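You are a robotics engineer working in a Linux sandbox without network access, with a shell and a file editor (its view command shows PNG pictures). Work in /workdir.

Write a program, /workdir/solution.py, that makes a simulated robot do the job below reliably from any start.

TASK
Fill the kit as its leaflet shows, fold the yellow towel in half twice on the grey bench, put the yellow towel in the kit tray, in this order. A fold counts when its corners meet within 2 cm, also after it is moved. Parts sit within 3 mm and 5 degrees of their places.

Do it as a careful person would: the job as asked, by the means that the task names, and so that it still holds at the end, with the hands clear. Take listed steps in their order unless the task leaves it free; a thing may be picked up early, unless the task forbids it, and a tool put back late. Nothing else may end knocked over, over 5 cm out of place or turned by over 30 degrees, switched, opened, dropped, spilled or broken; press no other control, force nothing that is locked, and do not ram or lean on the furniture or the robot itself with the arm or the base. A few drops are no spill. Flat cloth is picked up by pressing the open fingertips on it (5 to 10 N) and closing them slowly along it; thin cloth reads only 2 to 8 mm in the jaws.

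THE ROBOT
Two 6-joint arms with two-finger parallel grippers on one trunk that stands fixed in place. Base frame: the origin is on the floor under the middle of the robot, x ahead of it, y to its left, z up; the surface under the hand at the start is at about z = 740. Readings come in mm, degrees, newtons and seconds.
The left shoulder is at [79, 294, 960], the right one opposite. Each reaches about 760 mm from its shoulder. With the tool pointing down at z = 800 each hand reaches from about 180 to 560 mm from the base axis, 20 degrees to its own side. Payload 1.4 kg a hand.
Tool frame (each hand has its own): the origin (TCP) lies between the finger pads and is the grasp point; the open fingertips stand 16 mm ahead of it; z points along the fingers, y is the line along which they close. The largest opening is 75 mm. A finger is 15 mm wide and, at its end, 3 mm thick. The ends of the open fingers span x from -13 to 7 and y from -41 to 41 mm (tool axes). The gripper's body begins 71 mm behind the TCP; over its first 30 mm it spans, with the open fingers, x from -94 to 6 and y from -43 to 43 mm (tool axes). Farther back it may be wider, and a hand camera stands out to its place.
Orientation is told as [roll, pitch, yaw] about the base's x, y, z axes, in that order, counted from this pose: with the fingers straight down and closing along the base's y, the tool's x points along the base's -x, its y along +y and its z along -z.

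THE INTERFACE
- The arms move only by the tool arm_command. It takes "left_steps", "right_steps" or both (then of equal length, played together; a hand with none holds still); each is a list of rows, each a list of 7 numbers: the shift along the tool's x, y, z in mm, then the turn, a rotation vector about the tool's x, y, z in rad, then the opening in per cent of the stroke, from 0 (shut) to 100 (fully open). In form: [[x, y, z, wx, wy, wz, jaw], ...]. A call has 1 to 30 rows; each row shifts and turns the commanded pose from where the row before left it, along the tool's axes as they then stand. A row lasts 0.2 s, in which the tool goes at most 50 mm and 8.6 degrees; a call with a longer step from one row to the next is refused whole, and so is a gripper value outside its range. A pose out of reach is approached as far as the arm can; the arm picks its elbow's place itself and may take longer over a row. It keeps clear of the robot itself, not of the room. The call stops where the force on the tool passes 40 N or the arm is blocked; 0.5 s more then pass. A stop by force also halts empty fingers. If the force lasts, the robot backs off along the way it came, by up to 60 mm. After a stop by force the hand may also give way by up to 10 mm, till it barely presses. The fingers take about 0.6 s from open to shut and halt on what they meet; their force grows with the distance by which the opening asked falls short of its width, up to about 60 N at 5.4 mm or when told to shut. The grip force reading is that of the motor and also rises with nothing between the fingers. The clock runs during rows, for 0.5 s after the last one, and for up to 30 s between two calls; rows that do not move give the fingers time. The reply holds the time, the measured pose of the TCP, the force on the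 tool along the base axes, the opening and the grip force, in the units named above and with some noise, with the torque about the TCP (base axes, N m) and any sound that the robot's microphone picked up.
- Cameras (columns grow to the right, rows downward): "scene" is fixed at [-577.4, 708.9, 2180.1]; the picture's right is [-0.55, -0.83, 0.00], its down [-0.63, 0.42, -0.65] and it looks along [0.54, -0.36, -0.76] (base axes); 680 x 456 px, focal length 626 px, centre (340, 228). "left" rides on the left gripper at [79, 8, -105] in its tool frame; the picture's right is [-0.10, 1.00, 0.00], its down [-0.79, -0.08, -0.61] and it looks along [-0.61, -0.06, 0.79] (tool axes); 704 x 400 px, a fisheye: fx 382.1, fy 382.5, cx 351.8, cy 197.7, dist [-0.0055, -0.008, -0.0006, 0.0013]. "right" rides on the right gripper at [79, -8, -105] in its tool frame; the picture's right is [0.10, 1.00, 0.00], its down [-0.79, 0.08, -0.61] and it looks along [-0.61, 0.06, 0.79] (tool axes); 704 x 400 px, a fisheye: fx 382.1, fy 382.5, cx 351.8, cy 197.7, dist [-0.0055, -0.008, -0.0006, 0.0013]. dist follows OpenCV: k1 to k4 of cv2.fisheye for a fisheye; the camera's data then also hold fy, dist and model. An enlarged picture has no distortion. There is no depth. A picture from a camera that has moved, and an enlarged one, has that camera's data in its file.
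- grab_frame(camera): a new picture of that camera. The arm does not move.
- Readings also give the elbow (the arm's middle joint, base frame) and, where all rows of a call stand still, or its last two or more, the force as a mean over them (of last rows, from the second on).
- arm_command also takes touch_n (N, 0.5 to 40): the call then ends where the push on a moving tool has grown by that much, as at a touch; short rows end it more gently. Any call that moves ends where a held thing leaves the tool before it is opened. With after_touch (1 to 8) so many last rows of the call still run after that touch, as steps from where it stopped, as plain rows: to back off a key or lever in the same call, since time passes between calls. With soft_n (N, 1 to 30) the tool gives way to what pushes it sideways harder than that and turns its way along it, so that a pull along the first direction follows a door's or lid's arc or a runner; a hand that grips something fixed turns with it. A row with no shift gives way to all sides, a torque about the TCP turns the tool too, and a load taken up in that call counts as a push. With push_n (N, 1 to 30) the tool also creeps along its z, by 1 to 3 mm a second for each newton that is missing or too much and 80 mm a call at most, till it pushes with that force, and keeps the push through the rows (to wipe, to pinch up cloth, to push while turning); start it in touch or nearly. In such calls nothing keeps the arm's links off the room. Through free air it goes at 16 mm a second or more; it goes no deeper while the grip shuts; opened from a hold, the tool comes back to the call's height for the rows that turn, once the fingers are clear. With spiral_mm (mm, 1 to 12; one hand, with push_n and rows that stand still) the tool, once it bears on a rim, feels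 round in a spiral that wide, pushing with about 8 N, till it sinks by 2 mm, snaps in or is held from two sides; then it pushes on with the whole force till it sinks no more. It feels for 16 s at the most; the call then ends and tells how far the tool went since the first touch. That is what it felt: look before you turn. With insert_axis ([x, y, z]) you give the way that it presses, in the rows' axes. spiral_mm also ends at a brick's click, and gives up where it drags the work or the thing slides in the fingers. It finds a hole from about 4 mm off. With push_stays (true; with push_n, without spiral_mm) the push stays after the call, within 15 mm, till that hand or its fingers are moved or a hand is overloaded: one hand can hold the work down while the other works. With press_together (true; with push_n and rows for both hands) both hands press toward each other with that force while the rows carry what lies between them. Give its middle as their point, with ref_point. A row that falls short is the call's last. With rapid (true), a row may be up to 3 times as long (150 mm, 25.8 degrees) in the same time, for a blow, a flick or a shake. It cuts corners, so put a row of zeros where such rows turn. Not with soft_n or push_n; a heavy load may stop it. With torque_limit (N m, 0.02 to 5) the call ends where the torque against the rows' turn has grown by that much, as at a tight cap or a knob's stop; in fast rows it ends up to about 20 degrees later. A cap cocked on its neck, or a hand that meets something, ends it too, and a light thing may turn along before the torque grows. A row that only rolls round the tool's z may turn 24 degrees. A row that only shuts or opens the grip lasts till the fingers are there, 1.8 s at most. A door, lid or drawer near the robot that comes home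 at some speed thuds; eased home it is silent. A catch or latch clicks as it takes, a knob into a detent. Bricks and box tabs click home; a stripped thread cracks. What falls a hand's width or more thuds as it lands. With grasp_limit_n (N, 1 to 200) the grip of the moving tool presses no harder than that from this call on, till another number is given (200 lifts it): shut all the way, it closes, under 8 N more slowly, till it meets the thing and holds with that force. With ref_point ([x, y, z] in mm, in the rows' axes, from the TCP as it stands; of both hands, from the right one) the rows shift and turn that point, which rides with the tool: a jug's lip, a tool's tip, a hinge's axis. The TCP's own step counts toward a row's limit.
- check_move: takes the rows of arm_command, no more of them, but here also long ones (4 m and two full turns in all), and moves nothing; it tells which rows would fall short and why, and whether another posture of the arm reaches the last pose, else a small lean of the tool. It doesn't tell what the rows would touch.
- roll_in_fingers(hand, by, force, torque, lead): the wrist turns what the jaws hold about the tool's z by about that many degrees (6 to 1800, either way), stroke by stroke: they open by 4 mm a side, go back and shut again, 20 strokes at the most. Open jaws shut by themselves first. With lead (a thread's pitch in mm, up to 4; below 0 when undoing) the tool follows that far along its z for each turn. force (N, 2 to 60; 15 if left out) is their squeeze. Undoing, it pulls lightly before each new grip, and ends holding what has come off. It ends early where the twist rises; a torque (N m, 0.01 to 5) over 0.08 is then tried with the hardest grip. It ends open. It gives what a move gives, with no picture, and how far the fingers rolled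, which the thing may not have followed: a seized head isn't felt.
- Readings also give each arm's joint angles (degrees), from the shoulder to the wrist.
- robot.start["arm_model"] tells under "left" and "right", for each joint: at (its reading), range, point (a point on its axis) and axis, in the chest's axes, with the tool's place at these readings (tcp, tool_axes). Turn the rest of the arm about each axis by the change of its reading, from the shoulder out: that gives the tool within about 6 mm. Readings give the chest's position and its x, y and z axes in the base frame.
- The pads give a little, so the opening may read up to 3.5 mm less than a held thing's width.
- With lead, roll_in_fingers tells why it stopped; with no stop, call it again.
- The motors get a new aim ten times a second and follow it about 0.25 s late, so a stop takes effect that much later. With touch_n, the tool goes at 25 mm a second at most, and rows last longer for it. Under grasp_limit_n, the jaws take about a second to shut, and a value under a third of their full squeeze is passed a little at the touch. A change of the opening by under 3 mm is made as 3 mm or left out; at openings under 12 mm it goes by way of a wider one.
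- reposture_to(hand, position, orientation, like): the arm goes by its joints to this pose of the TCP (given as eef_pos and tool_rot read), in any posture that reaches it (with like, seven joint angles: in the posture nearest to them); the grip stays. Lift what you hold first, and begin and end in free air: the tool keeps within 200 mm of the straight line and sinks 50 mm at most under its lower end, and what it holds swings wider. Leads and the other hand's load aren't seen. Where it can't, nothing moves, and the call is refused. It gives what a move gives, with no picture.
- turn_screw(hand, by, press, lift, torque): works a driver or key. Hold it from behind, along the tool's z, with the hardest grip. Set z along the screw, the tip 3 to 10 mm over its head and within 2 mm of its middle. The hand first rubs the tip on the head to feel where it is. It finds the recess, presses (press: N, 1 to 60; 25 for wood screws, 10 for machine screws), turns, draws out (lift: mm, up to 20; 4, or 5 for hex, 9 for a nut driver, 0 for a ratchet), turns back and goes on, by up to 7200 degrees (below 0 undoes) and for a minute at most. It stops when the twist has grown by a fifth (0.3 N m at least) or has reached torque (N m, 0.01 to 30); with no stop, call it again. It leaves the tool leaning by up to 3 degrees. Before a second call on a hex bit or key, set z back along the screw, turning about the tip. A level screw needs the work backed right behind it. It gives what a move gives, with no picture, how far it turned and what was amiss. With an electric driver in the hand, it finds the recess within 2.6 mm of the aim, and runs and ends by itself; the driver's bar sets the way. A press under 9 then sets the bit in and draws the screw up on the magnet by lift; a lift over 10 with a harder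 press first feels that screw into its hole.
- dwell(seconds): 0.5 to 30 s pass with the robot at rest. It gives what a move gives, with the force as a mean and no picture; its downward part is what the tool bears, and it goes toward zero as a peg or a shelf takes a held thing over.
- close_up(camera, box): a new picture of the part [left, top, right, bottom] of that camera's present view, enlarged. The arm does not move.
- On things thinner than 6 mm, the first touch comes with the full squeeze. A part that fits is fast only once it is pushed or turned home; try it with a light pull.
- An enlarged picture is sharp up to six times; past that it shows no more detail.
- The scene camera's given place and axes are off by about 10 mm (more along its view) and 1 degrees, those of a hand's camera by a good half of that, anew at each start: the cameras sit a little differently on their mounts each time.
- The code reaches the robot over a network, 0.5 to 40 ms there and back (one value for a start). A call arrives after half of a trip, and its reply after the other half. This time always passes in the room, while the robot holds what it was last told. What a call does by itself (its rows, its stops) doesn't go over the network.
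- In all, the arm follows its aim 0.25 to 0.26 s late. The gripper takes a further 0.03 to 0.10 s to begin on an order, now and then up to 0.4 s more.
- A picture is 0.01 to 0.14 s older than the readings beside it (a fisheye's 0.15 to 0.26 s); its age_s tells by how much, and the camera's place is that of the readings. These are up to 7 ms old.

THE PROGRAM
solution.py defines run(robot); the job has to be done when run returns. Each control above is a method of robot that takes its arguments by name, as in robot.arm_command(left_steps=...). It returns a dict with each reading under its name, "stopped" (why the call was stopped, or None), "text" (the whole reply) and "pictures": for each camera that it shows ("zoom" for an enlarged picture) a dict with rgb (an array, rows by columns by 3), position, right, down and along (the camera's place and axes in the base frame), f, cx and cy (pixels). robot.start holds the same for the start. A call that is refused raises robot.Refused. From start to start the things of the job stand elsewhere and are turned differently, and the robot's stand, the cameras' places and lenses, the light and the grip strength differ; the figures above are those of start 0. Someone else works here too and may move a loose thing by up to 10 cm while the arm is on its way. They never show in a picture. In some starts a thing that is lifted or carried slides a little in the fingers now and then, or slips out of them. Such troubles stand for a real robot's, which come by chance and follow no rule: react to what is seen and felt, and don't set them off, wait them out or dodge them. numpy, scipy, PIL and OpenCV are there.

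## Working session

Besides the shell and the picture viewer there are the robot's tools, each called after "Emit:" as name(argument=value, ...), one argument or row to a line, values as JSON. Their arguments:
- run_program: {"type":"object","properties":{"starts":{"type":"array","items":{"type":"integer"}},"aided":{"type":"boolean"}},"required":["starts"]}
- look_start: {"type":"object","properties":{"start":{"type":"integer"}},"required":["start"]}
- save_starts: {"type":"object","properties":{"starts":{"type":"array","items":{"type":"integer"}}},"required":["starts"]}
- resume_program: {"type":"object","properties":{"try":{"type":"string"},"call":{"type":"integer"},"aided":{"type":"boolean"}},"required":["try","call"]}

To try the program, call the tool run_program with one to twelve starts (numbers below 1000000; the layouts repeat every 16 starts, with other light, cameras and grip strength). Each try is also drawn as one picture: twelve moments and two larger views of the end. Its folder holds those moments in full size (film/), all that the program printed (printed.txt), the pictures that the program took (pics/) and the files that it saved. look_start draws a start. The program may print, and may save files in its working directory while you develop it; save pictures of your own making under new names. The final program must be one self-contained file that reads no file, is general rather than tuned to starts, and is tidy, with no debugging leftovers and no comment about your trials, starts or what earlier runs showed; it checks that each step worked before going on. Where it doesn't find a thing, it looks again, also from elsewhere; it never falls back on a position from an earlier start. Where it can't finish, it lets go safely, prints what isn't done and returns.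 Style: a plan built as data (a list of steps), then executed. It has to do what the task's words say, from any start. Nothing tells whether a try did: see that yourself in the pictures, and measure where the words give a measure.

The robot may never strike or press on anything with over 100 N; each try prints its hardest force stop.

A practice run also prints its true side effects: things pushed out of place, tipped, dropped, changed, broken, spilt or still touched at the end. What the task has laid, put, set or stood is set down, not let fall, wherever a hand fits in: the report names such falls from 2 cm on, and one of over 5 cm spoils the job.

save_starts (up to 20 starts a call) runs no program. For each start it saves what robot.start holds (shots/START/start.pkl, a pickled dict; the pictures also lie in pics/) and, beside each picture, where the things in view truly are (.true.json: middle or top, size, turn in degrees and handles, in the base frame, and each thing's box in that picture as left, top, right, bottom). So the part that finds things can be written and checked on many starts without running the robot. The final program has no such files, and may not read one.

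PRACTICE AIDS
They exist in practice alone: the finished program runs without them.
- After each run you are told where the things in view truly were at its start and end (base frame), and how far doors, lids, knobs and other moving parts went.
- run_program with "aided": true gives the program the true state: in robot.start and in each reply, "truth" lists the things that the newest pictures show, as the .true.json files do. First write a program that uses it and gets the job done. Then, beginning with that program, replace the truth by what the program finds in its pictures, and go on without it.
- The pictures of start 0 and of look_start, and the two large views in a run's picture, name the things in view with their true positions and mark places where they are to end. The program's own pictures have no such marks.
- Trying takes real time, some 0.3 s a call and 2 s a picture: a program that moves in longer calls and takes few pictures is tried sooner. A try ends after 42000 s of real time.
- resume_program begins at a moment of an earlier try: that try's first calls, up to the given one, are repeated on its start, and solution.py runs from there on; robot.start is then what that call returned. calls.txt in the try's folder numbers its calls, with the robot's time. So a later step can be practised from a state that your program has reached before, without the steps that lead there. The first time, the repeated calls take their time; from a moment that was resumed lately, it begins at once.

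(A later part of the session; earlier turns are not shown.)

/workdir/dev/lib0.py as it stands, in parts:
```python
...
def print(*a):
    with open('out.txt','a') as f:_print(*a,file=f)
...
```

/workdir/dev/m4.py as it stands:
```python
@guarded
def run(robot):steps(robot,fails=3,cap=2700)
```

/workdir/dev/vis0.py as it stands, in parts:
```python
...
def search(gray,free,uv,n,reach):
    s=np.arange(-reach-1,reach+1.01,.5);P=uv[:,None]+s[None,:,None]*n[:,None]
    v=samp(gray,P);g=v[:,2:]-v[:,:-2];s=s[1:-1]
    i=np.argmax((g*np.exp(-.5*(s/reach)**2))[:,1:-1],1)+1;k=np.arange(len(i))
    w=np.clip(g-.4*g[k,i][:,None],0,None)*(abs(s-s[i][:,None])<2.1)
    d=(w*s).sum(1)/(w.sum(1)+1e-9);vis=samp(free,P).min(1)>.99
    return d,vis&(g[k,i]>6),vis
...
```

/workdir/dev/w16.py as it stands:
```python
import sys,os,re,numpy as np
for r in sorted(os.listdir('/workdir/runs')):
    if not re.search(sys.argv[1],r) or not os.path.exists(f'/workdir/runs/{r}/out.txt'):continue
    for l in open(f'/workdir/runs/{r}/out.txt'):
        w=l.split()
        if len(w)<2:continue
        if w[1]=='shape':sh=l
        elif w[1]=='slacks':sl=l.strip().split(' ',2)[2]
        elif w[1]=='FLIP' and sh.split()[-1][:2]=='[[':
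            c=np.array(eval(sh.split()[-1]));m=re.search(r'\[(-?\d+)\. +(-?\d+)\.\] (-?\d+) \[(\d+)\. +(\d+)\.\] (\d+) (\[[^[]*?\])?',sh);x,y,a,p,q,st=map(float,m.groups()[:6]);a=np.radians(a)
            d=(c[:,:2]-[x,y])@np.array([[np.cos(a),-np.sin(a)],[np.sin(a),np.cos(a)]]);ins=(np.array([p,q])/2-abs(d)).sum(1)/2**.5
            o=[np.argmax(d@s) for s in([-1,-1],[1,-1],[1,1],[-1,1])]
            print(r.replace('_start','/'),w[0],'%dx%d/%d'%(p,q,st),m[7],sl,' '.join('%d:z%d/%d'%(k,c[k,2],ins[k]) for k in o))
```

```bash
cd /workdir; python3 sm.py ^171; python3 dev/w14.py ^171; python3 dev/w16.py ^171
```

```text
171_start114 .23 T .47 H222 .58 H264 .85 S256x325/26 S309x332/11 S311x333/10 FLIP <<415:not get where it was sent>> .86 H246 .85 H214 .76 H184 .72 H247 .91 S315x336/13 S316x330/24 FLIP H236 <<578:the towel does not lie flat>> .72 H262 .73 S284x325/50 S265x324/25 STOP@637: R <<637:not get where it was sent>> .81 H257 .87 R <<677:not get where it was sent>> t2703
171_start130 <<148:that is left can be reached>> <<178:that is left can be reached>> <<210:that is left can be reached>> t437
171_start87 .25 T .43 H235 .38 H217 .4 H259 .44 T .36 H287 .5 H228 .58 H261 .53 T .43 H259 .36 H148 .51 H265 .61 T .42 H169 .86 t2868
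171_start88 .26 T .33 H278 .31 T .38 H216 .45 H254 .75 S235x322/36 S291x315/27 S308x330/9 F1@453(156x336/5 e3,5) F2@496(389x160/5 e15) TRAY@514(156x160/5 e10) t2088
171_start89 .27 T .48 H271 .52 H229 .75 H233 .81 S312x313/26 S298x309/12 S303x306/13 S323x311/6 S325x312/6 F1@455(167x316/5 e2,14) F2@497(107x163/4 e43) TRAY@515(146x169/5 e20) t1895
171_start90 <<418:parts are not in their pockets>> .28 T .54 H277 .66 H254 .66 H262 .71 H262 .83 S281x333/13 S290x336/6 S288x334/8 S291x333/3 S294x334/3 <<736:the towel does not lie flat>> .94 H268 .74 S219x329/18 S227x327/13 S226x330/14 S227x330/13 S224x331/18 <<843:the towel does not lie flat>> .71 H257 .68 H263 .73 S277x337/16 S292x334/18 S290x334/18 S295x335/17 S297x336/14 <<986:the towel does not lie flat>> t2900
171_start91 .28 T .55 H210 .76 S309x326/7 S312x328/7 F1@408(158x335/6 e3,7) F2@452(94x163/7 e26) TRAY@470(169x162/6 e17) t1425
171_start92 Rb Rb Rb .27 T .54 H246 .66 H246 .91 S305x313/10 S316x315/14 S315x314/10 S311x314/8 S317x317/14 <<455:the towel does not lie flat>> .94 H246 .77 S314x312/14 S326x311/9 F1@551(167x318/4 e3,14) F2@595(167x168/5 e18) TRAY@614(162x170/5 e9) t2057
171_start93 .29 T .34 H296 .47 H201 .65 H228 .72 S242x306/15 S247x301/27 S256x304/11 S274x298/21 S302x309/16 <<452:the towel does not lie flat>> .91 H251 .82 S286x307/16 S318x309/22 S320x313/7 S328x312/3 F1@574(167x317/3 e3,7) F2@613(91x165/6 e17) TRAY@631(162x172/6 e11) t2193
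171_start94 .25 T .44 H210 .66 H211 .66 H208 .68 T .46 x H261 .47 H207 .65 H232 .68 T .36 H287 .41 H165 .6 H252 .8 S310x332/3 F1@624(156x335/12 e5,14) <<625:the towel's corners do not meet>> .5 H225 .53 <<656:656: FAIL spread the towel CAP>> t2820
171_start95 .27 T .39 H240 .38 H204 .52 H237 .7 H201 .63 T .54 H198 .83 S327x306/13 S327x310/18 S329x309/17 S327x309/14 S327x311/12 <<498:the towel does not lie flat>> .96 H239 .84 S327x312/7 S329x314/9 S329x314/7 FLIP H252 <<599:the towel does not lie flat>> .75 H241 .85 S313x313/10 S318x316/13 S328x317/6 F1@706(152x316/14 e6,13) <<707:the towel's corners do not meet>> .47 H215 .34 <<739:739: FAIL spread the towel CAP>> t2830
171_start96 .28 T .4 H221 .56 H270 .73 S224x320/33 S227x328/14 S223x326/17 S225x327/15 S222x329/15 <<425:the towel does not lie flat>> .71 H263 .87 S304x333/27 S311x335/6 F1@530(157x338/4 e3,11) F2@573(94x160/5 e16) TRAY@591(165x157/7 e14) t1959
171/114 T3(2.6)HH[. . . 1/22]HHHHH[32/19 1/23 . .]HHH
171/130 
171/87 T3(3.4)HHHT1(6.3)HHHT3(2.7)HHHT2(4.0)H
171/88 T1(15.1)HT0(5.3)HH[. 8/-6 . .]F
171/89 T3(13.4)HHH[. 10/7 8/-1 .]F
171/90 T3(3.4)HHHH[. . 1/13 .]HHH[. . . .]
171/91 T3(3.6)H[. . . .]F
171/92 T3(2.6)HH[. 12/1 . .]H[. 11/5 . .]F
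171/93 T-(16.3)HHHH[. . . .]F
171/94 T3(2.2)HHHT-(3.8)HHHT0(2.4)HHH[. . . 13/8]FH
171/95 T3(3.1)HHHHT0(13.4)H[. . . .]H[. . . 1/22]HH[. . . 13/6]FH
171/96 T-(3.8)HHH[. 9/4 . 9/6]F
171/114 411: 311x333/10 [2, -1, 14, 1] [13.2 -2.6] [-17, -16, 7, -18] 1:z1/0 0:z1/-3 3:z1/22 2:z6/0
171/114 560: 316x330/24 [9, 5, 3, 7] [7.4 8.1] [9, -19, -15, -17] 1:z1/23 0:z32/19 3:z1/-2 2:z5/4
171/95 580: 329x314/7 [4, 7, 3, 1] [4.9 6.3] [-16, 9, -14, -17] 0:z1/-4 3:z1/22 2:z1/2 1:z2/-3
```

```bash
cd /workdir && cut -c1-220 runs/171_start130/out.txt; sed -n '/^def find_tray/,$p' src/c_cell.py
```

```text
21: found 300 30 230 243, 0.97 [250.1 -382.1 740.] 44.49
21: drag [0. 245.7] [25. -111. 27.] ['r', 0, 0, 0] 3.36
54: cal left [0.8 1.2 1.3 1.2 1.8 0.6 0.9 1.2 1.2 1.1]
78: cal right [1.6 0.9 0.8 1.8 1.5 0.6 1.4 1.7 1.1 0.8]
82: CP next 4 find_leaflet t 211.8 208
86: ['jar', 2, 0.7, 'jar', -129, 0.42, 'jar', 103, 0.37, 'stamp', 4, 0.67, 'stamp', -126, 0.32, 'stamp', 84, 0.33, 'stamp', -63, 0.28]
87: CP next 5 read_leaflet t 217.5 214
97: CP next 6 find_parts t 237.7 233
97: plan seats ['r', 0, 0, 0]
99: take jar 103 [-7.7 -170.3] True [0, 0, 0, 0, 0, 0], 0.58, 0.65
104:  hold [0 0 -4 0 0 0] 0.55 0.69 tray 225, 0.92
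106:  hold [0 0 0 0 0 0] 0.57 0.72 tray 199, 0.89
111:  down 1 [-0.5 -0.3 2.8] [-0.2 0.6 -1.9] [3.9, 0.4]
116:  seated 206, 0.93 0.7 0.1 0.79, 40, 0.00
116: plan seats ['r', 30, 0, 0]
118: take jar 2 [-33.9 -248.6] True [0, 0, 0, 0, 0, 0], 0.61, 0.69
122: STOP stopped in row 5 right hand: the held thing left the tool; the commanded pose is now the measured one
129: fallen [54.1 -222.3 20.] 0.66 [65.6, -222.5, 17.], [0.9, -0.4, 0.]
129: plan seats ['r', 30, 0, 0]
131: take jar -129 [219.7 -188.3] True [0, 0, 0, 0, 0, 0], 0.59, 0.71
136:  hold [-2 0 -2 0 0 0] 0.53 0.7 tray 188, 0.95
138:  hold [0 0 0 0 0 0] 0.57 0.72 tray 186, 0.97
143:  down 1 [0.4 -1. 2.7] [0.5 -0.4 -1.3] [3.0, 0.8]
148:  seated 166, 0.97 0.9 0.2 0.82, 40, 0.00
148: FAIL put the ink jars in their pockets no jar that is left can be reached
149: CP next 5 fill_pockets t 315.6 315
174: fallen [54.5 -224.8 20.] 0.68 [65.5, -225.4, 17.], [0.9, -0.4, 0.]
177: fallen [96.6 -166.2 20.] 0.69 [92.3, -170.2, 14.], [0.6, 0.8, 0.]
178: CP next 6 find_parts t 380.1 370
178: FAIL put the ink jars in their pockets no jar that is left can be reached
179: CP next 5 fill_pockets t 382.9 373
206: fallen [58.1 -216.4 20.] 0.66 [65.5, -221.4, 17.], [0.9, -0.4, 0.]
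209: fallen [97.4 -165.8 20.] 0.70 [93.1, -170.5, 14.], [0.6, 0.8, 0.]
210: CP next 6 find_parts t 444.5 434
210: FAIL put the ink jars in their pockets no jar that is left can be reached
211: CP next 5 fill_pockets t 447.2 437
211: real time 437
def find_tray(work):
    """Look round for the tray, lastly back under the robot's platform, and found the bench frame on it."""
    arm = work.right
    work.set_jaws({arm: 0 for arm in work.arms})
    work.park(work.left)
    looks = [*itertools.product((260, 350), (30, -10, 55, -45), [230], [-25], [0]),
             *itertools.product((300, 350), (30, 20), (230, 150), [-75], [-15])]
    for reach, bearing, z, aside, lean in looks:
        place = raised(arm.shoulder[:2] + reach * toward(bearing), z)
        work.move({arm: arm.joint_path([arm.tool, pose(place, hand_axes(bearing + aside, lean))])}, rest=2)
        view = work.look(arm)
        tray = search_tray(view)
        if tray is not None:
            arm.calibrate([(view.read_frame, inverse(tray) @ view.frame)])
            work.left.rough_stand = arm.rough_stand
            work.left.set_errors(work.left.errors)
            log('found', reach, bearing, z, view.dbg, inverse(arm.rough_stand)[:3, 3], work.facing)
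            return
    raise Failure("the kit tray is nowhere to be seen")


def foam_marks(work):
    return apply(work.tray, raised(grid([-160, -108], [-52, 108], 27), FOAM_TOP)).reshape(-1, 3)


def calibrate_arm(work, hand, wanted=10):
    """Learn the arm's errors by looking at the tray from many postures."""
    arm, other = work.arms if hand == "left" else work.arms[::-1]
    work.park(other)
    marks = foam_marks(work)
    sightings, visited = [], [arm.angles_for(arm.tool)]
    for _ in range(3 * wanted):
        tools = work.lookouts(arm)
        sight = (tools @ arm.mount)[:, :3, 3] - marks.mean(0)
        tools = tools[(length(sight) < 400) & (unit(sight)[:, 2] > 0.7)]
        tools = tools[np.argsort(-work.in_sight(arm, tools, marks, 20).mean(1), kind="stable")[:60]]
        angles = arm.angles_for(tools)
        novelty = length((angles[:, None] - visited) * [2, 1, 1, 1, 1.5, 0.7]).min(1)
        visited.append(angles[np.argmax(novelty)])
        work.swing(arm, tools[np.argmax(novelty)])
        view = work.look(arm)
        tray = track_tray(view, work.tray, (14, 9, 6, 4, 3, 2, 2)) if sightings else None
        tray = search_tray(view) if tray is None else tray
        if tray is None:
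            log('cal lost')
            continue
        sightings.append((view.read_frame, work.tray @ inverse(tray) @ view.frame))
        misfit = arm.calibrate(sightings)
        if misfit.max() > 4:
            log('cal pop', hand, len(sightings), misfit.round(1))
            sightings.pop(int(np.argmax(misfit)))
            arm.calibrate(sightings)
        if len(sightings) == wanted:
            log('cal', hand, misfit.round(1))
            arm.calibrated = True
            return
    raise Failure(f"the {hand} arm could not be calibrated on the tray")


def refind_tray(work):
    """Look where the tray stands now."""
    for shift, arm in itertools.product(([0, 0, 0], [0, -90, 0], [0, 90, 0], [90, 0, 0]), work.arms[::-1]):
        work.park(work.other(arm))
        work.face(arm, foam_marks(work) + shift, border=50, within=450)
        view = work.look(arm)
        tray = track_tray(view, work.tray, (12, 8, 5, 3, 2, 2), work.taken)
        tray = search_tray(view, work.taken) if tray is None else tray
        if tray is not None:
            log('refind', arm.hand, tray[:3, 3], heading(tray[:3, 0]))
            work.tray = levelled(tray)
            return
    raise Failure("the kit tray was lost from sight")


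def drag_tray(work, goal, opening):
    """Take the tray by its side wall, near the middle if that is free, and draw it to this pose."""
    arm = work.right
    x, lean = (values.ravel() for values in np.meshgrid(np.arange(-15, 130, 20), np.arange(-20, 45, 4)))
    grips = tip_pose(x[:, None] * [1, 0, 0] + [0, TRAY_WALL / 2 - TRAY_HALF[1], 11], hand_axes(0, lean))
    trays = [shifted(blend(work.tray, goal, share), z * UP) for share in np.linspace(0, 1, 9) for z in (0, 50)]
    room = np.min([np.minimum(hand_room(work, arm, tray @ grips, 30), arm.body_room(tray @ grips) - 20) for tray in trays], 0)
    grip = grips[np.argmax(np.minimum(room, 1) - 0.01 * abs(lean) - 0.01 * x)]
    log('drag', goal[:2, 3], grip[:3, 3], told({arm: grip}), room.max())
    work.park(work.left)
    arm.jaw = opening
    work.swing(arm, shifted(work.tray @ grip, 35 * UP))
    work.move({arm: [work.tray @ grip]}, step=10)
    work.set_jaws({arm: 0}, grasp_limit_n=40)
    if arm.width > TRAY_WALL / 3:
        work.move({arm: [goal @ grip]}, step=12, rest=1)
        work.settle({arm: goal @ grip}, 4)
        work.bear_down([arm], 0)
        work.tray = levelled(arm.tool @ inverse(grip))
    work.set_jaws({arm: 30})
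    work.move({arm: [shifted(arm.tool, 50 * UP)]}, step=15)


def slide_tray(work, goal):
    """Slide the tray till it is seen at this pose."""
    for _ in range(4):
        refind_tray(work)
        distance, angle = gap(work.tray, goal)
        if distance < 12 and angle < 5:
            return
        drag_tray(work, goal, 30)
    raise Failure("the tray would not slide")


def uncovered(work, first, last, room):
    """The tray's first pose between two values of y with so much room between its foam and the robot's platform."""
    foam = apply(inverse(work.tray), foam_marks(work))
    ys = [y for y in np.linspace(first, last) if work.right.platform_room(foam + [0, y, 0]).min() > room]
    return pose([0, [*ys, last][0], 0])


def uncover_tray(work):
    """Draw the tray to the left if the robot's platform overhangs its pockets."""
    if work.right.platform_room(foam_marks(work)).min() < 0:
        goal = uncovered(work, 0, 280, 80)
        drag_tray(work, goal, STROKE)
        if gap(work.tray, goal)[0] > 25:
            raise Failure("the tray would not slide")
```

View /workdir/runs/171_start130/film.png

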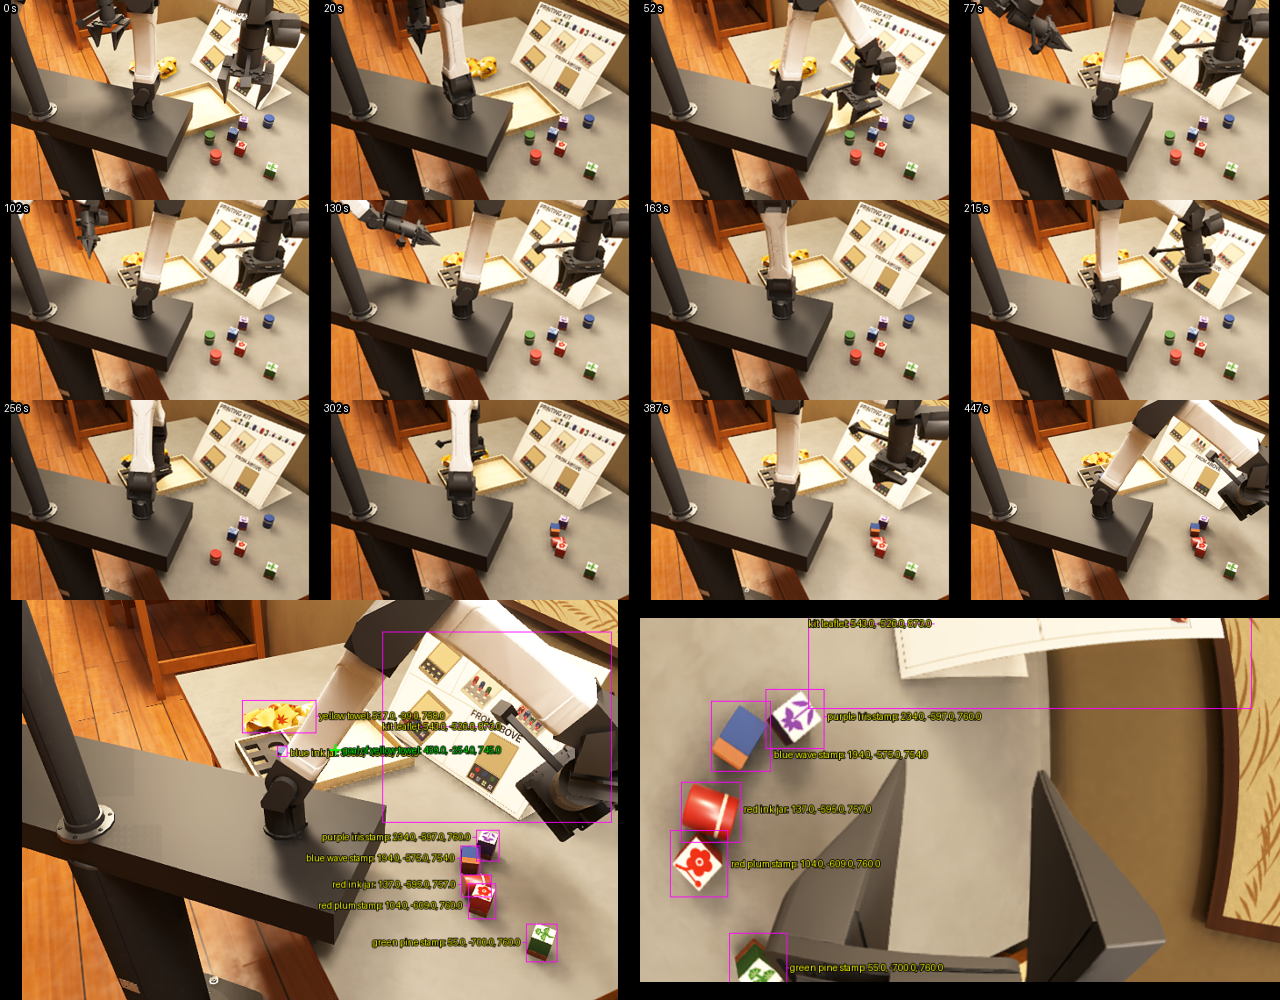

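```bash
cd /workdir && cat > dev/w17.py <<'EOF'
import sys,os,re,numpy as np
A=[]
def cc(l):
    m=re.search(r'(\[-?\d+,-?\d+,-?\d+\]) (\[\[\S+\]\]) SPREAD',l)
    if m:c=np.array(eval(m[1]));return np.r_[[c],c+eval(m[2])]
    w=l.split()[-1];return np.array(eval(w)) if w[:2]=='[[' else None
for r in sorted(os.listdir('/workdir/runs')):
    if not re.search(sys.argv[1],r) or not os.path.exists(f'/workdir/runs/{r}/out.txt'):continue
    st=None
    for l in open(f'/workdir/runs/{r}/out.txt'):
        w=l.split()
        if len(w)<2:continue
        if w[1]=='shape' and st is None:last=cc(l)
        if w[1]=='F1' and last is not None:
            d=last[:,:2]-last[:,:2].mean(0);o=[np.argmax(d@s) for s in([1,1],[-1,1],[-1,-1],[1,-1])];st=None
        elif w[1]=='grip':st=[]
        elif w[1]=='FAIL':st=None
        elif st is not None and w[1] in('hung','laid','shape','out'):
            st.append((w[1],cc(l)))
            if w[1]=='out':
                S=[c[o] for k,c in st];S=[c-c[0] for c in S];A.append([S[0],S[1],S[2],S[-1]])
                f=lambda c:' '.join('%3d,%3d,%2d'%tuple(p) for p in c[1:])+' e%2d'%np.linalg.norm(c[:,None]-c,axis=2).max()
                print('%-8s'%r.replace('_start','/'),o[0],'| bench',f(S[2]),'| tray',f(S[-1]));st=None
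A=np.array(A);np.set_printoptions(precision=1,suppress=True,linewidth=200)
for k,n in enumerate(('hung','laid','bench','tray')):print(n,np.median(A[:,k,1:],0).tolist(),A[:,k,1:].std(0).round(1).tolist())
EOF
python3 dev/w17.py '^1(59|6|7)'; grep -A12 -m1 " grip " runs/171_start91/out.txt | cut -c1-200
```

```text
159/11   0 | bench  -4,  3,-2  -2,  2,-3  -1,-10,-4 e13 | tray  -4,  3,-2  -3,  3,-4  -2, -5,-5 e 8
159/12   3 | bench   1,  8,-6  -4,  7,-9   6, -8,-11 e18 | tray   2,  6,-6  -3,  6,-8   4, -3,-13 e13
159/13   1 | bench  -2,  4,-2  -7,  5,-7   6,-11,-7 e20 | tray  -2,  4,-3  -7,  6,-9   5, -7,-9 e17
159/14   3 | bench   5, 13,-17 -11, -5,-16   4,  0,-19 e24 | tray   5, 14,-17 -12, -4,-16   4,  4,-19 e24
159/15   3 | bench   4,  3,-2  -1,  1,-3   8,-12,-3 e15 | tray   4,  3,-2   1,  1,-3   7, -6,-4 e10
159/4    3 | bench   1,  2,-2  -4,  3,-3   9,-16,-3 e23 | tray   2,  4,-3  -3,  5,-3   7, -8,-3 e16
159/7    0 | bench -12,  7, 2 -16,  9,-1  -8,-49,-1 e58 | tray -10,  6, 2 -15,  9,-4 -12,-12,-4 e21
160/0    3 | bench  23, 18,-4  17, 19,-5  27, -3,-5 e29 | tray  27, 25,-3  23, 27,-4  32, 10,-4 e36
165/33   3 | bench  -1,  2,-10  -7,  4,-12   3,-11,-12 e18 | tray   0,  5,-8  -6,  7,-10   3, -4,-11 e14
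165/35   3 | bench   3, -2,-1  -5, -5,-2   3,-21,-2 e21 | tray   3,  3,-3  -3,  5,-4   2, -6,-4 e12
165/36   0 | bench   0,  3,-10   2,  3,-11   5,-19,-8 e22 | tray  -3,  6,-7  -4,  7,-9  -3,  2,-10 e12
165/38   3 | bench   3, 10,-2  -2,  9,-5  -4, -6,-5 e17 | tray   3, 12,-2  -2, 11,-5  -2,  5,-6 e12
165/40   2 | bench  -4,  0,-3  -5, -6,-3   7,-23,-3 e25 | tray  -4,  3,-3  -6,  3,-4   3, -9,-4 e15
165/41   3 | bench  -3, 14, 8  -3,  9,-4   6, -2,-4 e21 | tray  -6, 22,13  -6, 25,-4   3, 13,-3 e26
165/42   0 | bench   0,  1,-2   3, -2,-5   6,-15,-6 e17 | tray   3,  5,-2   5,  4,-3   7, -3,-4 e 9
165/45   2 | bench  -5,  0,-3  -1, -1,-4   2,-19,-4 e20 | tray  -3,  1,-3  -1,  2,-5  -1, -6,-6 e 8
165/46   3 | bench  -3,  8,-11  -6,  5,-12   1,-17,-12 e25 | tray   0,  7,-13  -4,  7,-14   1, -6,-14 e16
167/64   2 | bench  -3,  0,-3  -3, -6,-3   3,-22,-3 e22 | tray  -2,  2,-3  -4,  1,-4   0,-11,-4 e13
167/68   3 | bench  -2,  4,-1  -7,  4,-4  -8, -4,-5 e10 | tray   0,  4,-2  -5,  4,-4  -3, -3,-6 e 8
167/69   3 | bench   4,  1,-2  -6,  4,-2  11,-20,-2 e29 | tray   4,  4,-2  -6,  7,-2   7, -4,-3 e17
167/72   1 | bench   4,  9,-22  -8,  7,-24   7,-14,-24 e28 | tray   6, 10,-19  -5, 12,-24  11, -7,-24 e27
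167/74   3 | bench  -2, -1,-2   1, -1,-5   8,-14,-5 e16 | tray  -1,  4,-2   3,  4,-6   8, -4,-6 e12
169/75   3 | bench   4,  2,-4   0, -1,-5  11,-14,-5 e18 | tray   3,  6,-3  -1,  4,-4  10, -4,-5 e13
169/79   0 | bench  -7,  4,-5   0,  1,-12   2,-16,-12 e23 | tray  -6,  6,-4  -2,  5,-11  -1, -3,-12 e13
169/81   2 | bench  -2,  1,-7   0, -2,-8   4, -8,-8 e12 | tray   0,  2,-5  -2,  2,-6   2, -1,-7 e 7
169/83   3 | bench  -8,  5,-1 -11,  1,-2   2,-17,-2 e24 | tray  -7,  6,-1 -11,  7,-2   1, -7,-3 e18
169/86   2 | bench  -4,  4,-4  -1,  2,-5   1,-17,-4 e21 | tray  -2,  6,-4   0,  4,-6   0, -2,-7 e 8
171/88   3 | bench   0,  3,-4   1,  1,-6   7,-10,-7 e15 | tray   2,  6,-4   2,  4,-6   7, -2,-7 e10
171/89   0 | bench   6,  2,-4   8, -2,-4   5,-40, 5 e42 | tray   2,  4,-1   2,  3,-3   5,-14,-8 e19
171/91   3 | bench  -1,  1,-2   2, -1,-3  15,-19,-3 e25 | tray  -2,  5,-2   1,  4,-4  10, -6,-5 e16
171/92   0 | bench  -6,  3,-1  -2,  1,-2  -1,-14,-2 e17 | tray  -3,  8,-1   0,  8,-2  -2,  1,-4 e 8
171/93   2 | bench  -5,  3,-6   2, -4,-7   0,-13,-8 e16 | tray  -5,  6,-8  -1,  2,-8  -2, -4,-10 e11
171/96   3 | bench   1,  4,-10  -5,  6,-11   2, -8,-12 e15 | tray   2,  7,-9  -3,  9,-10   2,  3,-13 e13
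hung [[-3.0, -11.0, -7.0], [-1.0, -20.0, -8.0], [2.0, -28.0, 0.0]] [[7.6, 8.7, 4.9], [7.2, 9.9, 5.4], [8.2, 10.0, 5.7]]
laid [[-1.0, 3.0, -3.0], [-2.0, 1.0, -5.0], [4.0, -14.0, -5.0]] [[5.8, 4.4, 5.4], [5.7, 5.5, 4.9], [6.2, 9.8, 5.5]]
bench [[-1.0, 3.0, -3.0], [-2.0, 1.0, -5.0], [4.0, -14.0, -5.0]] [[5.8, 4.4, 5.3], [5.8, 5.2, 4.8], [6.3, 9.5, 5.4]]
tray [[0.0, 6.0, -3.0], [-3.0, 5.0, -4.0], [3.0, -4.0, -6.0]] [[6.0, 5.1, 5.3], [6.1, 5.9, 4.6], [6.9, 5.6, 4.8]]
437: grip ['r', 0, 36, 0] [17. 3. 15.] [[84,-124,5],[80,-128,1],[85,130,1],[87,131,3]]
439: lifted ['r', 0, 35, -1] [[558., 232., 204.], [-1., 1., 175.]] [[0,-63,33],[6,-52,23],[10,-50,22],[21,-58,29]]
441: bar [[587., 379., 204.], [-1., 2., 158.]] [[3,-64,18],[9,-53,7],[14,-50,5],[31,-54,14]]
441: hung 0.0/39.2N z204 4.6/10.8N z158 [136,39,18] [[-11,6,-11],[-14,11,-13],[-10,28,-4]] SPREAD 30
442: laid 0.0/39.4N z204 4.6/11.1N z21 [139,-45,1] [[-13,17,0],[-16,21,1],[-15,21,3]] SPREAD 26
448: CP next 17 fold_again t 973.0 1255
452: shape 0.15 [53. -77.] 95 [94. 163.] 7 [0, 8, 5, 5] [139,-45,1] [[-13,18,0],[-16,20,1],[-15,19,3]] SPREAD 26
457: CP next 18 check_stack t 990.7 1305
462: pinch 'r', 5.6
466: out 0.0/39.5N z203 20.5/0.1N z88 [137,-270,6] [[-9,10,1],[-12,11,3],[-10,6,5]] SPREAD 17
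467: CP next 19 stow_towel t 1016.5 1370
470: shape 0.26 [53. -347.] 93 [169. 162.] 6 [4, 7, 9, 9] [137,-270,6] [[-9,10,1],[-12,11,3],[-10,6,5]] SPREAD 17
475: CP next 20 check_tray t 1031.8 1382
```

```bash
cd /workdir && ls src dev | head -100 && wc -l src/* && cat go.sh
```

```text
dev:
a1.py
a2.py
cal
cal.pkl
chk.pkl
chk2.pkl
clean.py
clean166.py
clean_test.py
cp
dbg.py
det.pkl
e1.py
e2.py
e3.py
e4.py
e5.py
e6.py
e7.py
e8.py
e9.py
ed.py
ex.py
f1.py
f2.py
fake.py
fe.py
fe2.py
fe3.py
fe4.py
h1.py
h2.py
k1.py
k2.py
k3.py
k4.py
l2.py
l3.py
l4.py
l5.py
lib0.py
m1.py
m10.py
m11.py
m2.py
m3.py
m4.py
m5.py
m6.py
m7.py
m8.py
m9.py
m_left_0.png
m_left_12.png
m_left_4.png
m_left_8.png
m_probe.py
m_right_0.png
m_right_12.png
m_right_4.png
m_right_8.png
m_scene_0.png
m_scene_12.png
m_scene_4.png
m_scene_8.png
mask_0_left.png
mask_0_right.png
mask_14_left.png
mask_14_right.png
mask_5_left.png
mask_5_right.png
mask_9_left.png
mask_9_right.png
mo.py
mock.py
mont.py
n1.py
n2.py
n3.py
o.txt
open.pkl
p1.py
pair.pkl
par.txt
pf.py
pf2.py
pf3.py
pf4.py
pr1.py
probe.pkl
pv.py
q1.py
q2.py
q3.py
q4.py
q5.py
q6.py
r1.py
r2.py
   515 src/a_base.py
   158 src/b_tray.py
   274 src/c_cell.py
   282 src/d_parts.py
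    83 src/e_leaflet.py
   332 src/f_kit.py
   208 src/g_towel.py
   315 src/h_cloth.py
   313 src/i_fold.py
   102 src/j_plan.py
  2582 total
#!/bin/bash
cd /workdir; printf '@guarded\ndef run(robot):steps(robot,%s)\n' "$1" > dev/m4.py; ./mk.sh dev/m4.py
```

```bash
cd /workdir && cat src/i_fold.py
```

```text
# ---------------------------------------------------------------- folding the towel

MOST_HANGINGS = 45


def ahead(work, x, y, yaw=0.0):
    """The frame on the bench so far ahead and to the left of the point between the robot's shoulders.

    The more askew the robot stands, the nearer that point is taken to the shoulder that is at the bench.
    """
    middle = pose(raised((work.left.shoulder + work.right.shoulder) / 2), yawed(work.facing))
    askew = np.sin(np.radians(work.facing)) ** 3
    return middle @ pose([280 * abs(askew), -850 * askew, 0], yawed(35 * askew)) @ pose([x, y, 0], yawed(yaw))


def forward(work):
    return heading(ahead(work, 0, 0)[:3, 0])


def open_ground(work):
    """How far ahead the middle of the open towel has to lie, to be clear of the bench's edge."""
    return max(apply(inverse(ahead(work, 0, 0)), raised(BENCH[0]))[0] * 0.75 + 240, 360)


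def make_room(work):
    """Slide the tray to the right, out of the way of the towel."""
    last = BENCH[0, 1] + 0.75 * TRAY_HALF[1]
    slide_tray(work, uncovered(work, np.clip(work.right.shoulder[1] - 100, last, 0), last, 30))


def trail_out(work):
    """Lift the towel by the corner that stands out most, or failing that anywhere, and trail it out across the bench.

    What only the right hand can reach is just brought over to the left one.
    """
    shape = work.towel
    middle = shape.points.mean(0)
    corners = sorted(shape.corners(), key=lambda corner: corner.doubt - length(corner.tip - middle) / 20 + work.random.uniform())
    spots = [(corner.tip, corner.inward) for corner in corners] + [(tip, heading(middle - tip)) for tip in shape.points[::30]]
    for arm, (tip, inward) in itertools.product(work.arms, spots):
        side = np.sign(wrapped(inward))
        tools = plan_pinch(work, [tip + 46 * toward(inward)], [inward], [inward - 90 * side], 40, [arm])
        if tools:
            break
    else:
        raise Failure("the towel cannot be reached")
    log('trail', told(tools), tip, round(inward))
    pinch(work, tools)
    hanger, hang = Hanger(work, tools, inward), 1.28 * TOWEL_SIDE
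    x, y = max(work.left.shoulder[0] + 370, BENCH[0, 0] + 120), ahead(work, 360, 50)[1, 3]
    end = pose([x, y - 160, 0], yawed(90)) if side > 0 else pose([x + 60, y + 350, 0], yawed(-105))
    hanger.go([at_height(blend(hanger.frame, end @ pose([hang, 0, 0]), 0.4), 180)])
    hanger.lay_out(end, hang, hang + 50)


def hang_out(work, tools, trailing):
    """Lift the towel by two spots of its rim, stretch it and lay it down again, toward the robot or away from it."""
    pinch(work, tools)
    hanger, hang = Hanger(work, tools, trailing), TOWEL_SIDE - 50
    middle = ahead(work, open_ground(work), 50, 180 * (abs(wrapped(trailing - forward(work))) > 90))
    hanger.go([at_height(blend(hanger.frame, middle, share), share * (hang + 70)) for share in (0.35, 1)])
    middle = work.outward(work.left, middle, max(hanger.tighten() / 2 - 150, 0))
    hanger.lay_out(middle @ pose([-105, 0, 0]), hang, hang + 50)


def rim_grips(work):
    """Pinches for both hands on the towel's trailing rim, with the heading from them into the cloth; or None."""
    # Where two hems lie on each other, a pinch farther in catches only the upper one.
    doubled = work.towel.share < 0.6 and work.towel.rectangle()[2] < 20
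    for ends in work.towel.chords(PINCH_INSET + 18 * doubled)[:40]:
        inward = heading(ends[1] - ends[0]) + 90
        slant = wrapped(inward - forward(work), 180)
        tools = abs(slant) < 70 and plan_pinch(work, ends, [inward - 12, inward + 12], [forward(work) + slant] * 2, 50)
        if tools:
            log('pair', ends.round().ravel(), round(length(ends[1] - ends[0])), round(inward), told(tools))
            return tools, inward
    return None


def leeway(work):
    """By how much a flaw in the outline is forgiven, once it has outlasted many hangings."""
    return 0.7 * max(work.hangings - MOST_HANGINGS / 3, 0)


def lies_open(work):
    """Whether all four corners of the towel lie out, whatever pleats are left where it was held."""
    first, *trailed, last = work.towel.quadrangle()
    breadth = min(length(trailed[0].tip - trailed[1].tip) - 12, length(first.tip - last.tip))
    return work.towel.share > 0.72 and breadth > TOWEL_SIDE - 55 - leeway(work)


def spread_towel(work):
    """Lift the towel and lay it out again till it lies open; where that gets nowhere, begin afresh from a corner."""
    see_towel(work)
    while work.hangings < MOST_HANGINGS:
        grips = work.towel.share > 0.32 and work.vain_hangings < 3 and rim_grips(work)
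        work.vain_hangings = work.vain_hangings + 1 if grips else 0
        if grips:
            hang_out(work, *grips)
        else:
            trail_out(work)
        see_towel(work)
        if lies_open(work):
            work.vain_hangings = 0
            return
        if grips and work.towel.share > 0.7:
            work.vain_hangings -= 1
        mark(work)
    raise Hopeless("the towel would not lie open")


def smooth_towel(work):
    """Draw the open towel flat along its diagonals, till its outline is the full rectangle.

    A corner that stays turned in lies under the cloth, where no stroke reaches it; then the towel is turned over.
    """
    strokes, x = np.zeros(2), open_ground(work)
    middle = ahead(work, x + min(work.leaflet_room(ahead(work, x + 210, 50)[:3, 3]), 0), 50)
    while True:
        corners = work.towel.quadrangle()
        tips = np.array([corner.tip for corner in corners])
        slacks = TOWEL_DIAGONAL - length(tips[:2] - tips[2:])
        dog_ears = np.reshape([work.towel.dog_ear(corner) > leeway(work) for corner in corners], (2, 2)).any(0)
        log('slacks', slacks[:2], [round(work.towel.dog_ear(corner)) for corner in corners])
        flaw = max(slacks.max() - 2, slacks.mean() + 2, work.towel.rectangle()[2] - 1)
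        if flaw < 10 + leeway(work) and not dog_ears.any():
            closeups(work)
            return
        diagonal = np.argmax(slacks + 15 * dog_ears - 5 * strokes)
        if strokes[diagonal] == (2 if dog_ears[diagonal] else 3) or strokes.sum() == 5:
            grips = dog_ears[diagonal] and slacks[diagonal] < 40 and rim_grips(work)
            if grips:
                log('FLIP')
                hang_out(work, grips[0], grips[1] + 180)
            raise Failure("the towel does not lie flat")
        smooth(work, corners[diagonal::2], max(slacks[diagonal] + 6, 0), middle)
        strokes[diagonal] += 1
        see_towel(work)


def lay_corner_down(work):
    """See that the far left corner does not stand up, since it will end on top with nothing to hold it down."""
    for span in (34, 30, 40):
        corner = min(work.towel.quadrangle(), key=lambda corner: toward(corner.inward) @ toward(forward(work) + 45))
        if tip_height(work, corner) < 5:
            return
        uncurl(work, corner, span)
        see_towel(work)
        smooth_towel(work)


def pinch_middle(work):
    """Pinch the open towel at both ends of its middle line; returns its depth and width."""
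    frame, size, _ = work.towel.rectangle()
    width, depth = TOWEL_SIDES if size[1] < TOWEL_SIDE - 2 else TOWEL_SIDES[::-1]
    places, axis = [], heading(frame[:3, 0])
    for y in (-3 / 8 * width, 3 / 8 * width):
        held, trailed = work.towel.extent(frame, y)
        # What is missing of the length lies mostly in pleats where the towel was held.
        places.append(apply(frame, [(held + trailed) / 2 - (depth - trailed + held) / 4, y, 0]))
    tools = plan_pinch(work, places, [axis] * 2, [(axis - 90, axis + 90)] * 2, 10)
    if tools is None:
        raise Failure("the open towel cannot be reached")
    tools = {arm: tool @ pose([3, 0, 0]) for arm, tool in tools.items()}
    # Fingers that shut on the bench may draw in more of one half, so they only push up a ridge there.
    hover(work, tools, 62)
    press(work, tools, 2)
    work_jaws(work, tools, 30)
    log('tent', tips(work, frame), rel(frame))
    full(work, *tools)
    work.move({arm: [at_height(tool, arm.tool[2, 3] + 6)] for arm, tool in tools.items()}, step=6, rest=1)
    work_jaws(work, tools, 0)
    log('pinch', *[(a.hand[0], a.width) for a in tools])
    log('F1', told(tools), tips(work, frame), rel(frame))
    return depth, width


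def fold_once(work):
    """Lift the towel by its middle line with both hands and lay it down doubled, the crease toward the robot."""
    for _ in range(3):
        depth, width = pinch_middle(work)
        if all(holds(arm) and arm.width < 5 * LAYER for arm in work.arms):
            break
        log('REPINCH')
        work_jaws(work, work.arms, 62)
        work.move({arm: [shifted(arm.tool, 70 * UP)] for arm in work.arms}, step=15)
        see_towel(work)
        smooth_towel(work)
    else:
        raise Failure("the fingers did not catch a plain crease")
    work.towel_size = np.array([depth / 2, width])
    hanger = Hanger(work, work.arms, forward(work))
    hanger.widen(8)
    ends = [ahead(work, open_ground(work) / 2 + 105, y) for y in (10, 30, 50, 70)]
    right_hem = raised(grid([0, -185], [250, -185], 25))
    end = max(ends, key=lambda end: work.leaflet_room(apply(end, right_hem)).min() > 10)
    hanger.double(end, depth / 2 - 15, 225, 40)
    work.set_jaws({arm: 18 for arm in work.arms})
    hanger.go([end @ twist([-35, 0, 35, 0, -40, 0])], 12)
    hanger.withdraw()


def raise_ridge(work):
    """Pinch the doubled towel at the middle of its crease and draw that back, which raises a ridge through both layers.

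    A pinch anywhere else would catch only the upper layer.
    """
    arm, (frame, (width, _), _) = work.right, work.towel.rectangle()
    bite, *stations = ({arm: frame @ tip_pose([x - width / 2, 2, z], hand_axes(0, 15))} for x, z in ((16, 0), (16, 36), (-24, 36)))
    log('F2', told(bite), rel(frame))
    pinch(work, bite, 56, 2)
    glide(work, stations, 9, 1)
    work_jaws(work, [arm], 40)
    log('ridge', tips(work, frame)[1], rel(frame))
    full(work, arm)
    work.move({arm: [shifted(arm.aim, 60 * UP)]}, step=15)
    see_towel(work, 3.0)
    if work.towel.rectangle()[1][1] > work.towel_size[1] - 45:
        raise Failure("no ridge has risen")


def way_in(work, distance, z):
    """Where the right hand holds the folded towel at this distance from its place in the bay."""
    return work.tray @ pose(BAY_MIDDLE + [12, distance - 56, z], yawed(90))


def fold_again(work):
    """Lift the doubled towel by its ridge and lay it down doubled again, the new crease toward the tray.

    The crease is left standing up, so that the fingers can take all four layers again.
    """
    arm, (frame, size, _), (width, depth) = work.right, work.towel.rectangle(), work.towel_size
    end, leans = way_in(work, 228, 3), np.arange(0, 41, 4)
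    start = end @ pose([205, 0, 140], yawed(-90))
    grips = tip_pose([16, 3, 11], hand_axes(0, leans))
    room = np.min([hand_room(work, arm, place @ grips) for place in (frame, start)], 0)
    grip = frame @ grips[np.argmax(np.minimum(room, 3) - 0.01 * leans)]
    hover(work, {arm: grip}, 62)
    work.move({arm: [grip]}, 9, 1)
    work.settle({arm: grip})
    full(work, arm)
    clamp(work, [arm])
    log('grip', told({arm: grip}), tips(work, frame)[1], rel(frame))
    full(work, arm)
    if arm.width < 2.5 * LAYER:
        raise Failure("the fingers did not catch both layers")
    work.towel_size = np.array([depth / 2, width])
    hanger = Hanger(work, [arm], heading(frame[:3, 1]))
    hanger.double(end, size[1] / 2 + 3, 205, 0)
    hanger.go([end], 4, 1)
    full(work, arm)
    work_jaws(work, [arm], 12)
    arm.jaw = 40
    hanger.go([end @ twist([-2, 0, 9, 0, -18, 0])], 5, 1)
    full(work, arm)


def check_fold(work):
    """See that the towel's outline is the rectangle that the first fold should have left."""
    see_towel(work, 3.0)
    _, size, stray = work.towel.rectangle()
    closeups(work)
    notch = max(corner.bluntness for corner in work.towel.quadrangle()[1:3])
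    if max(*abs(size - work.towel_size) - [-2, 1], stray, notch - 2) > 7.5 + leeway(work) / 2:
        raise Failure("the towel's corners do not meet")


def check_stack(work):
    """See that the twice folded towel has straight and square edges where it lies free of the right hand."""
    hand = pose(raised(apply(work.right.tool, FINGERTIP * UP)), yawed(work.towel_trailing))
    see_towel(work, 5.0, beyond=hand @ pose([45, 0, 0]))
    _, size, stray = work.towel.rectangle()
    closeups(work)
    if abs(size - work.towel_size)[1] > 10 or stray > 11:
        raise Failure("the towel's corners do not meet")


def stow_towel(work):
    """Take the folded towel by its crease and draw it over the tray's wall into the bay."""
    arm = work.right
    work.park(work.left)
    full(work, arm)
    work.move({arm: [shifted(arm.aim, -4 * UP)]})
    clamp(work, [arm])
    full(work, arm)
    if not holds(arm):
        raise Failure("the fingers did not catch the folded towel")
    hanger = Hanger(work, [arm], heading(way_in(work, 0, 0)[:3, 0]))
    hanger.go([way_in(work, *station) for station in ((240, 50), (205, 86), (135, 86), (65, 58), (-8, 24))], 12, 1)
    work_jaws(work, hanger.hands, 20, hanger.frame[:3, 3] - 100 * UP)
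    hanger.go([hanger.frame @ pose([-x, 0, z]) for x, z in ((40, 20), (65, 58))], 8)
    say(work, 'out')
    work.expect_towel(work.tray @ pose(BAY_MIDDLE, yawed(90)), [-130, -120], [130, 120])


def check_tray(work):
    """See that the towel lies inside the tray's bay, still folded."""
    for _ in range(3):
        see_towel(work, TRAY_FLOOR + 5, convex=True)
        _, size, stray = work.towel.rectangle()
        inside = abs(apply(inverse(work.tray), raised(work.towel.points)) - BAY_MIDDLE).max() < TRAY_HALF[1] + 6
        closeups(work)
        if inside and max(*abs(size - work.towel_size), stray) < 22:
            return
    raise Failure("the towel does not lie folded in the bay")


def fetch_tray(work):
    """Slide the tray back to where it was found."""
    if gap(work.tray, np.eye(4))[0] > 12:
        slide_tray(work, np.eye(4))
```

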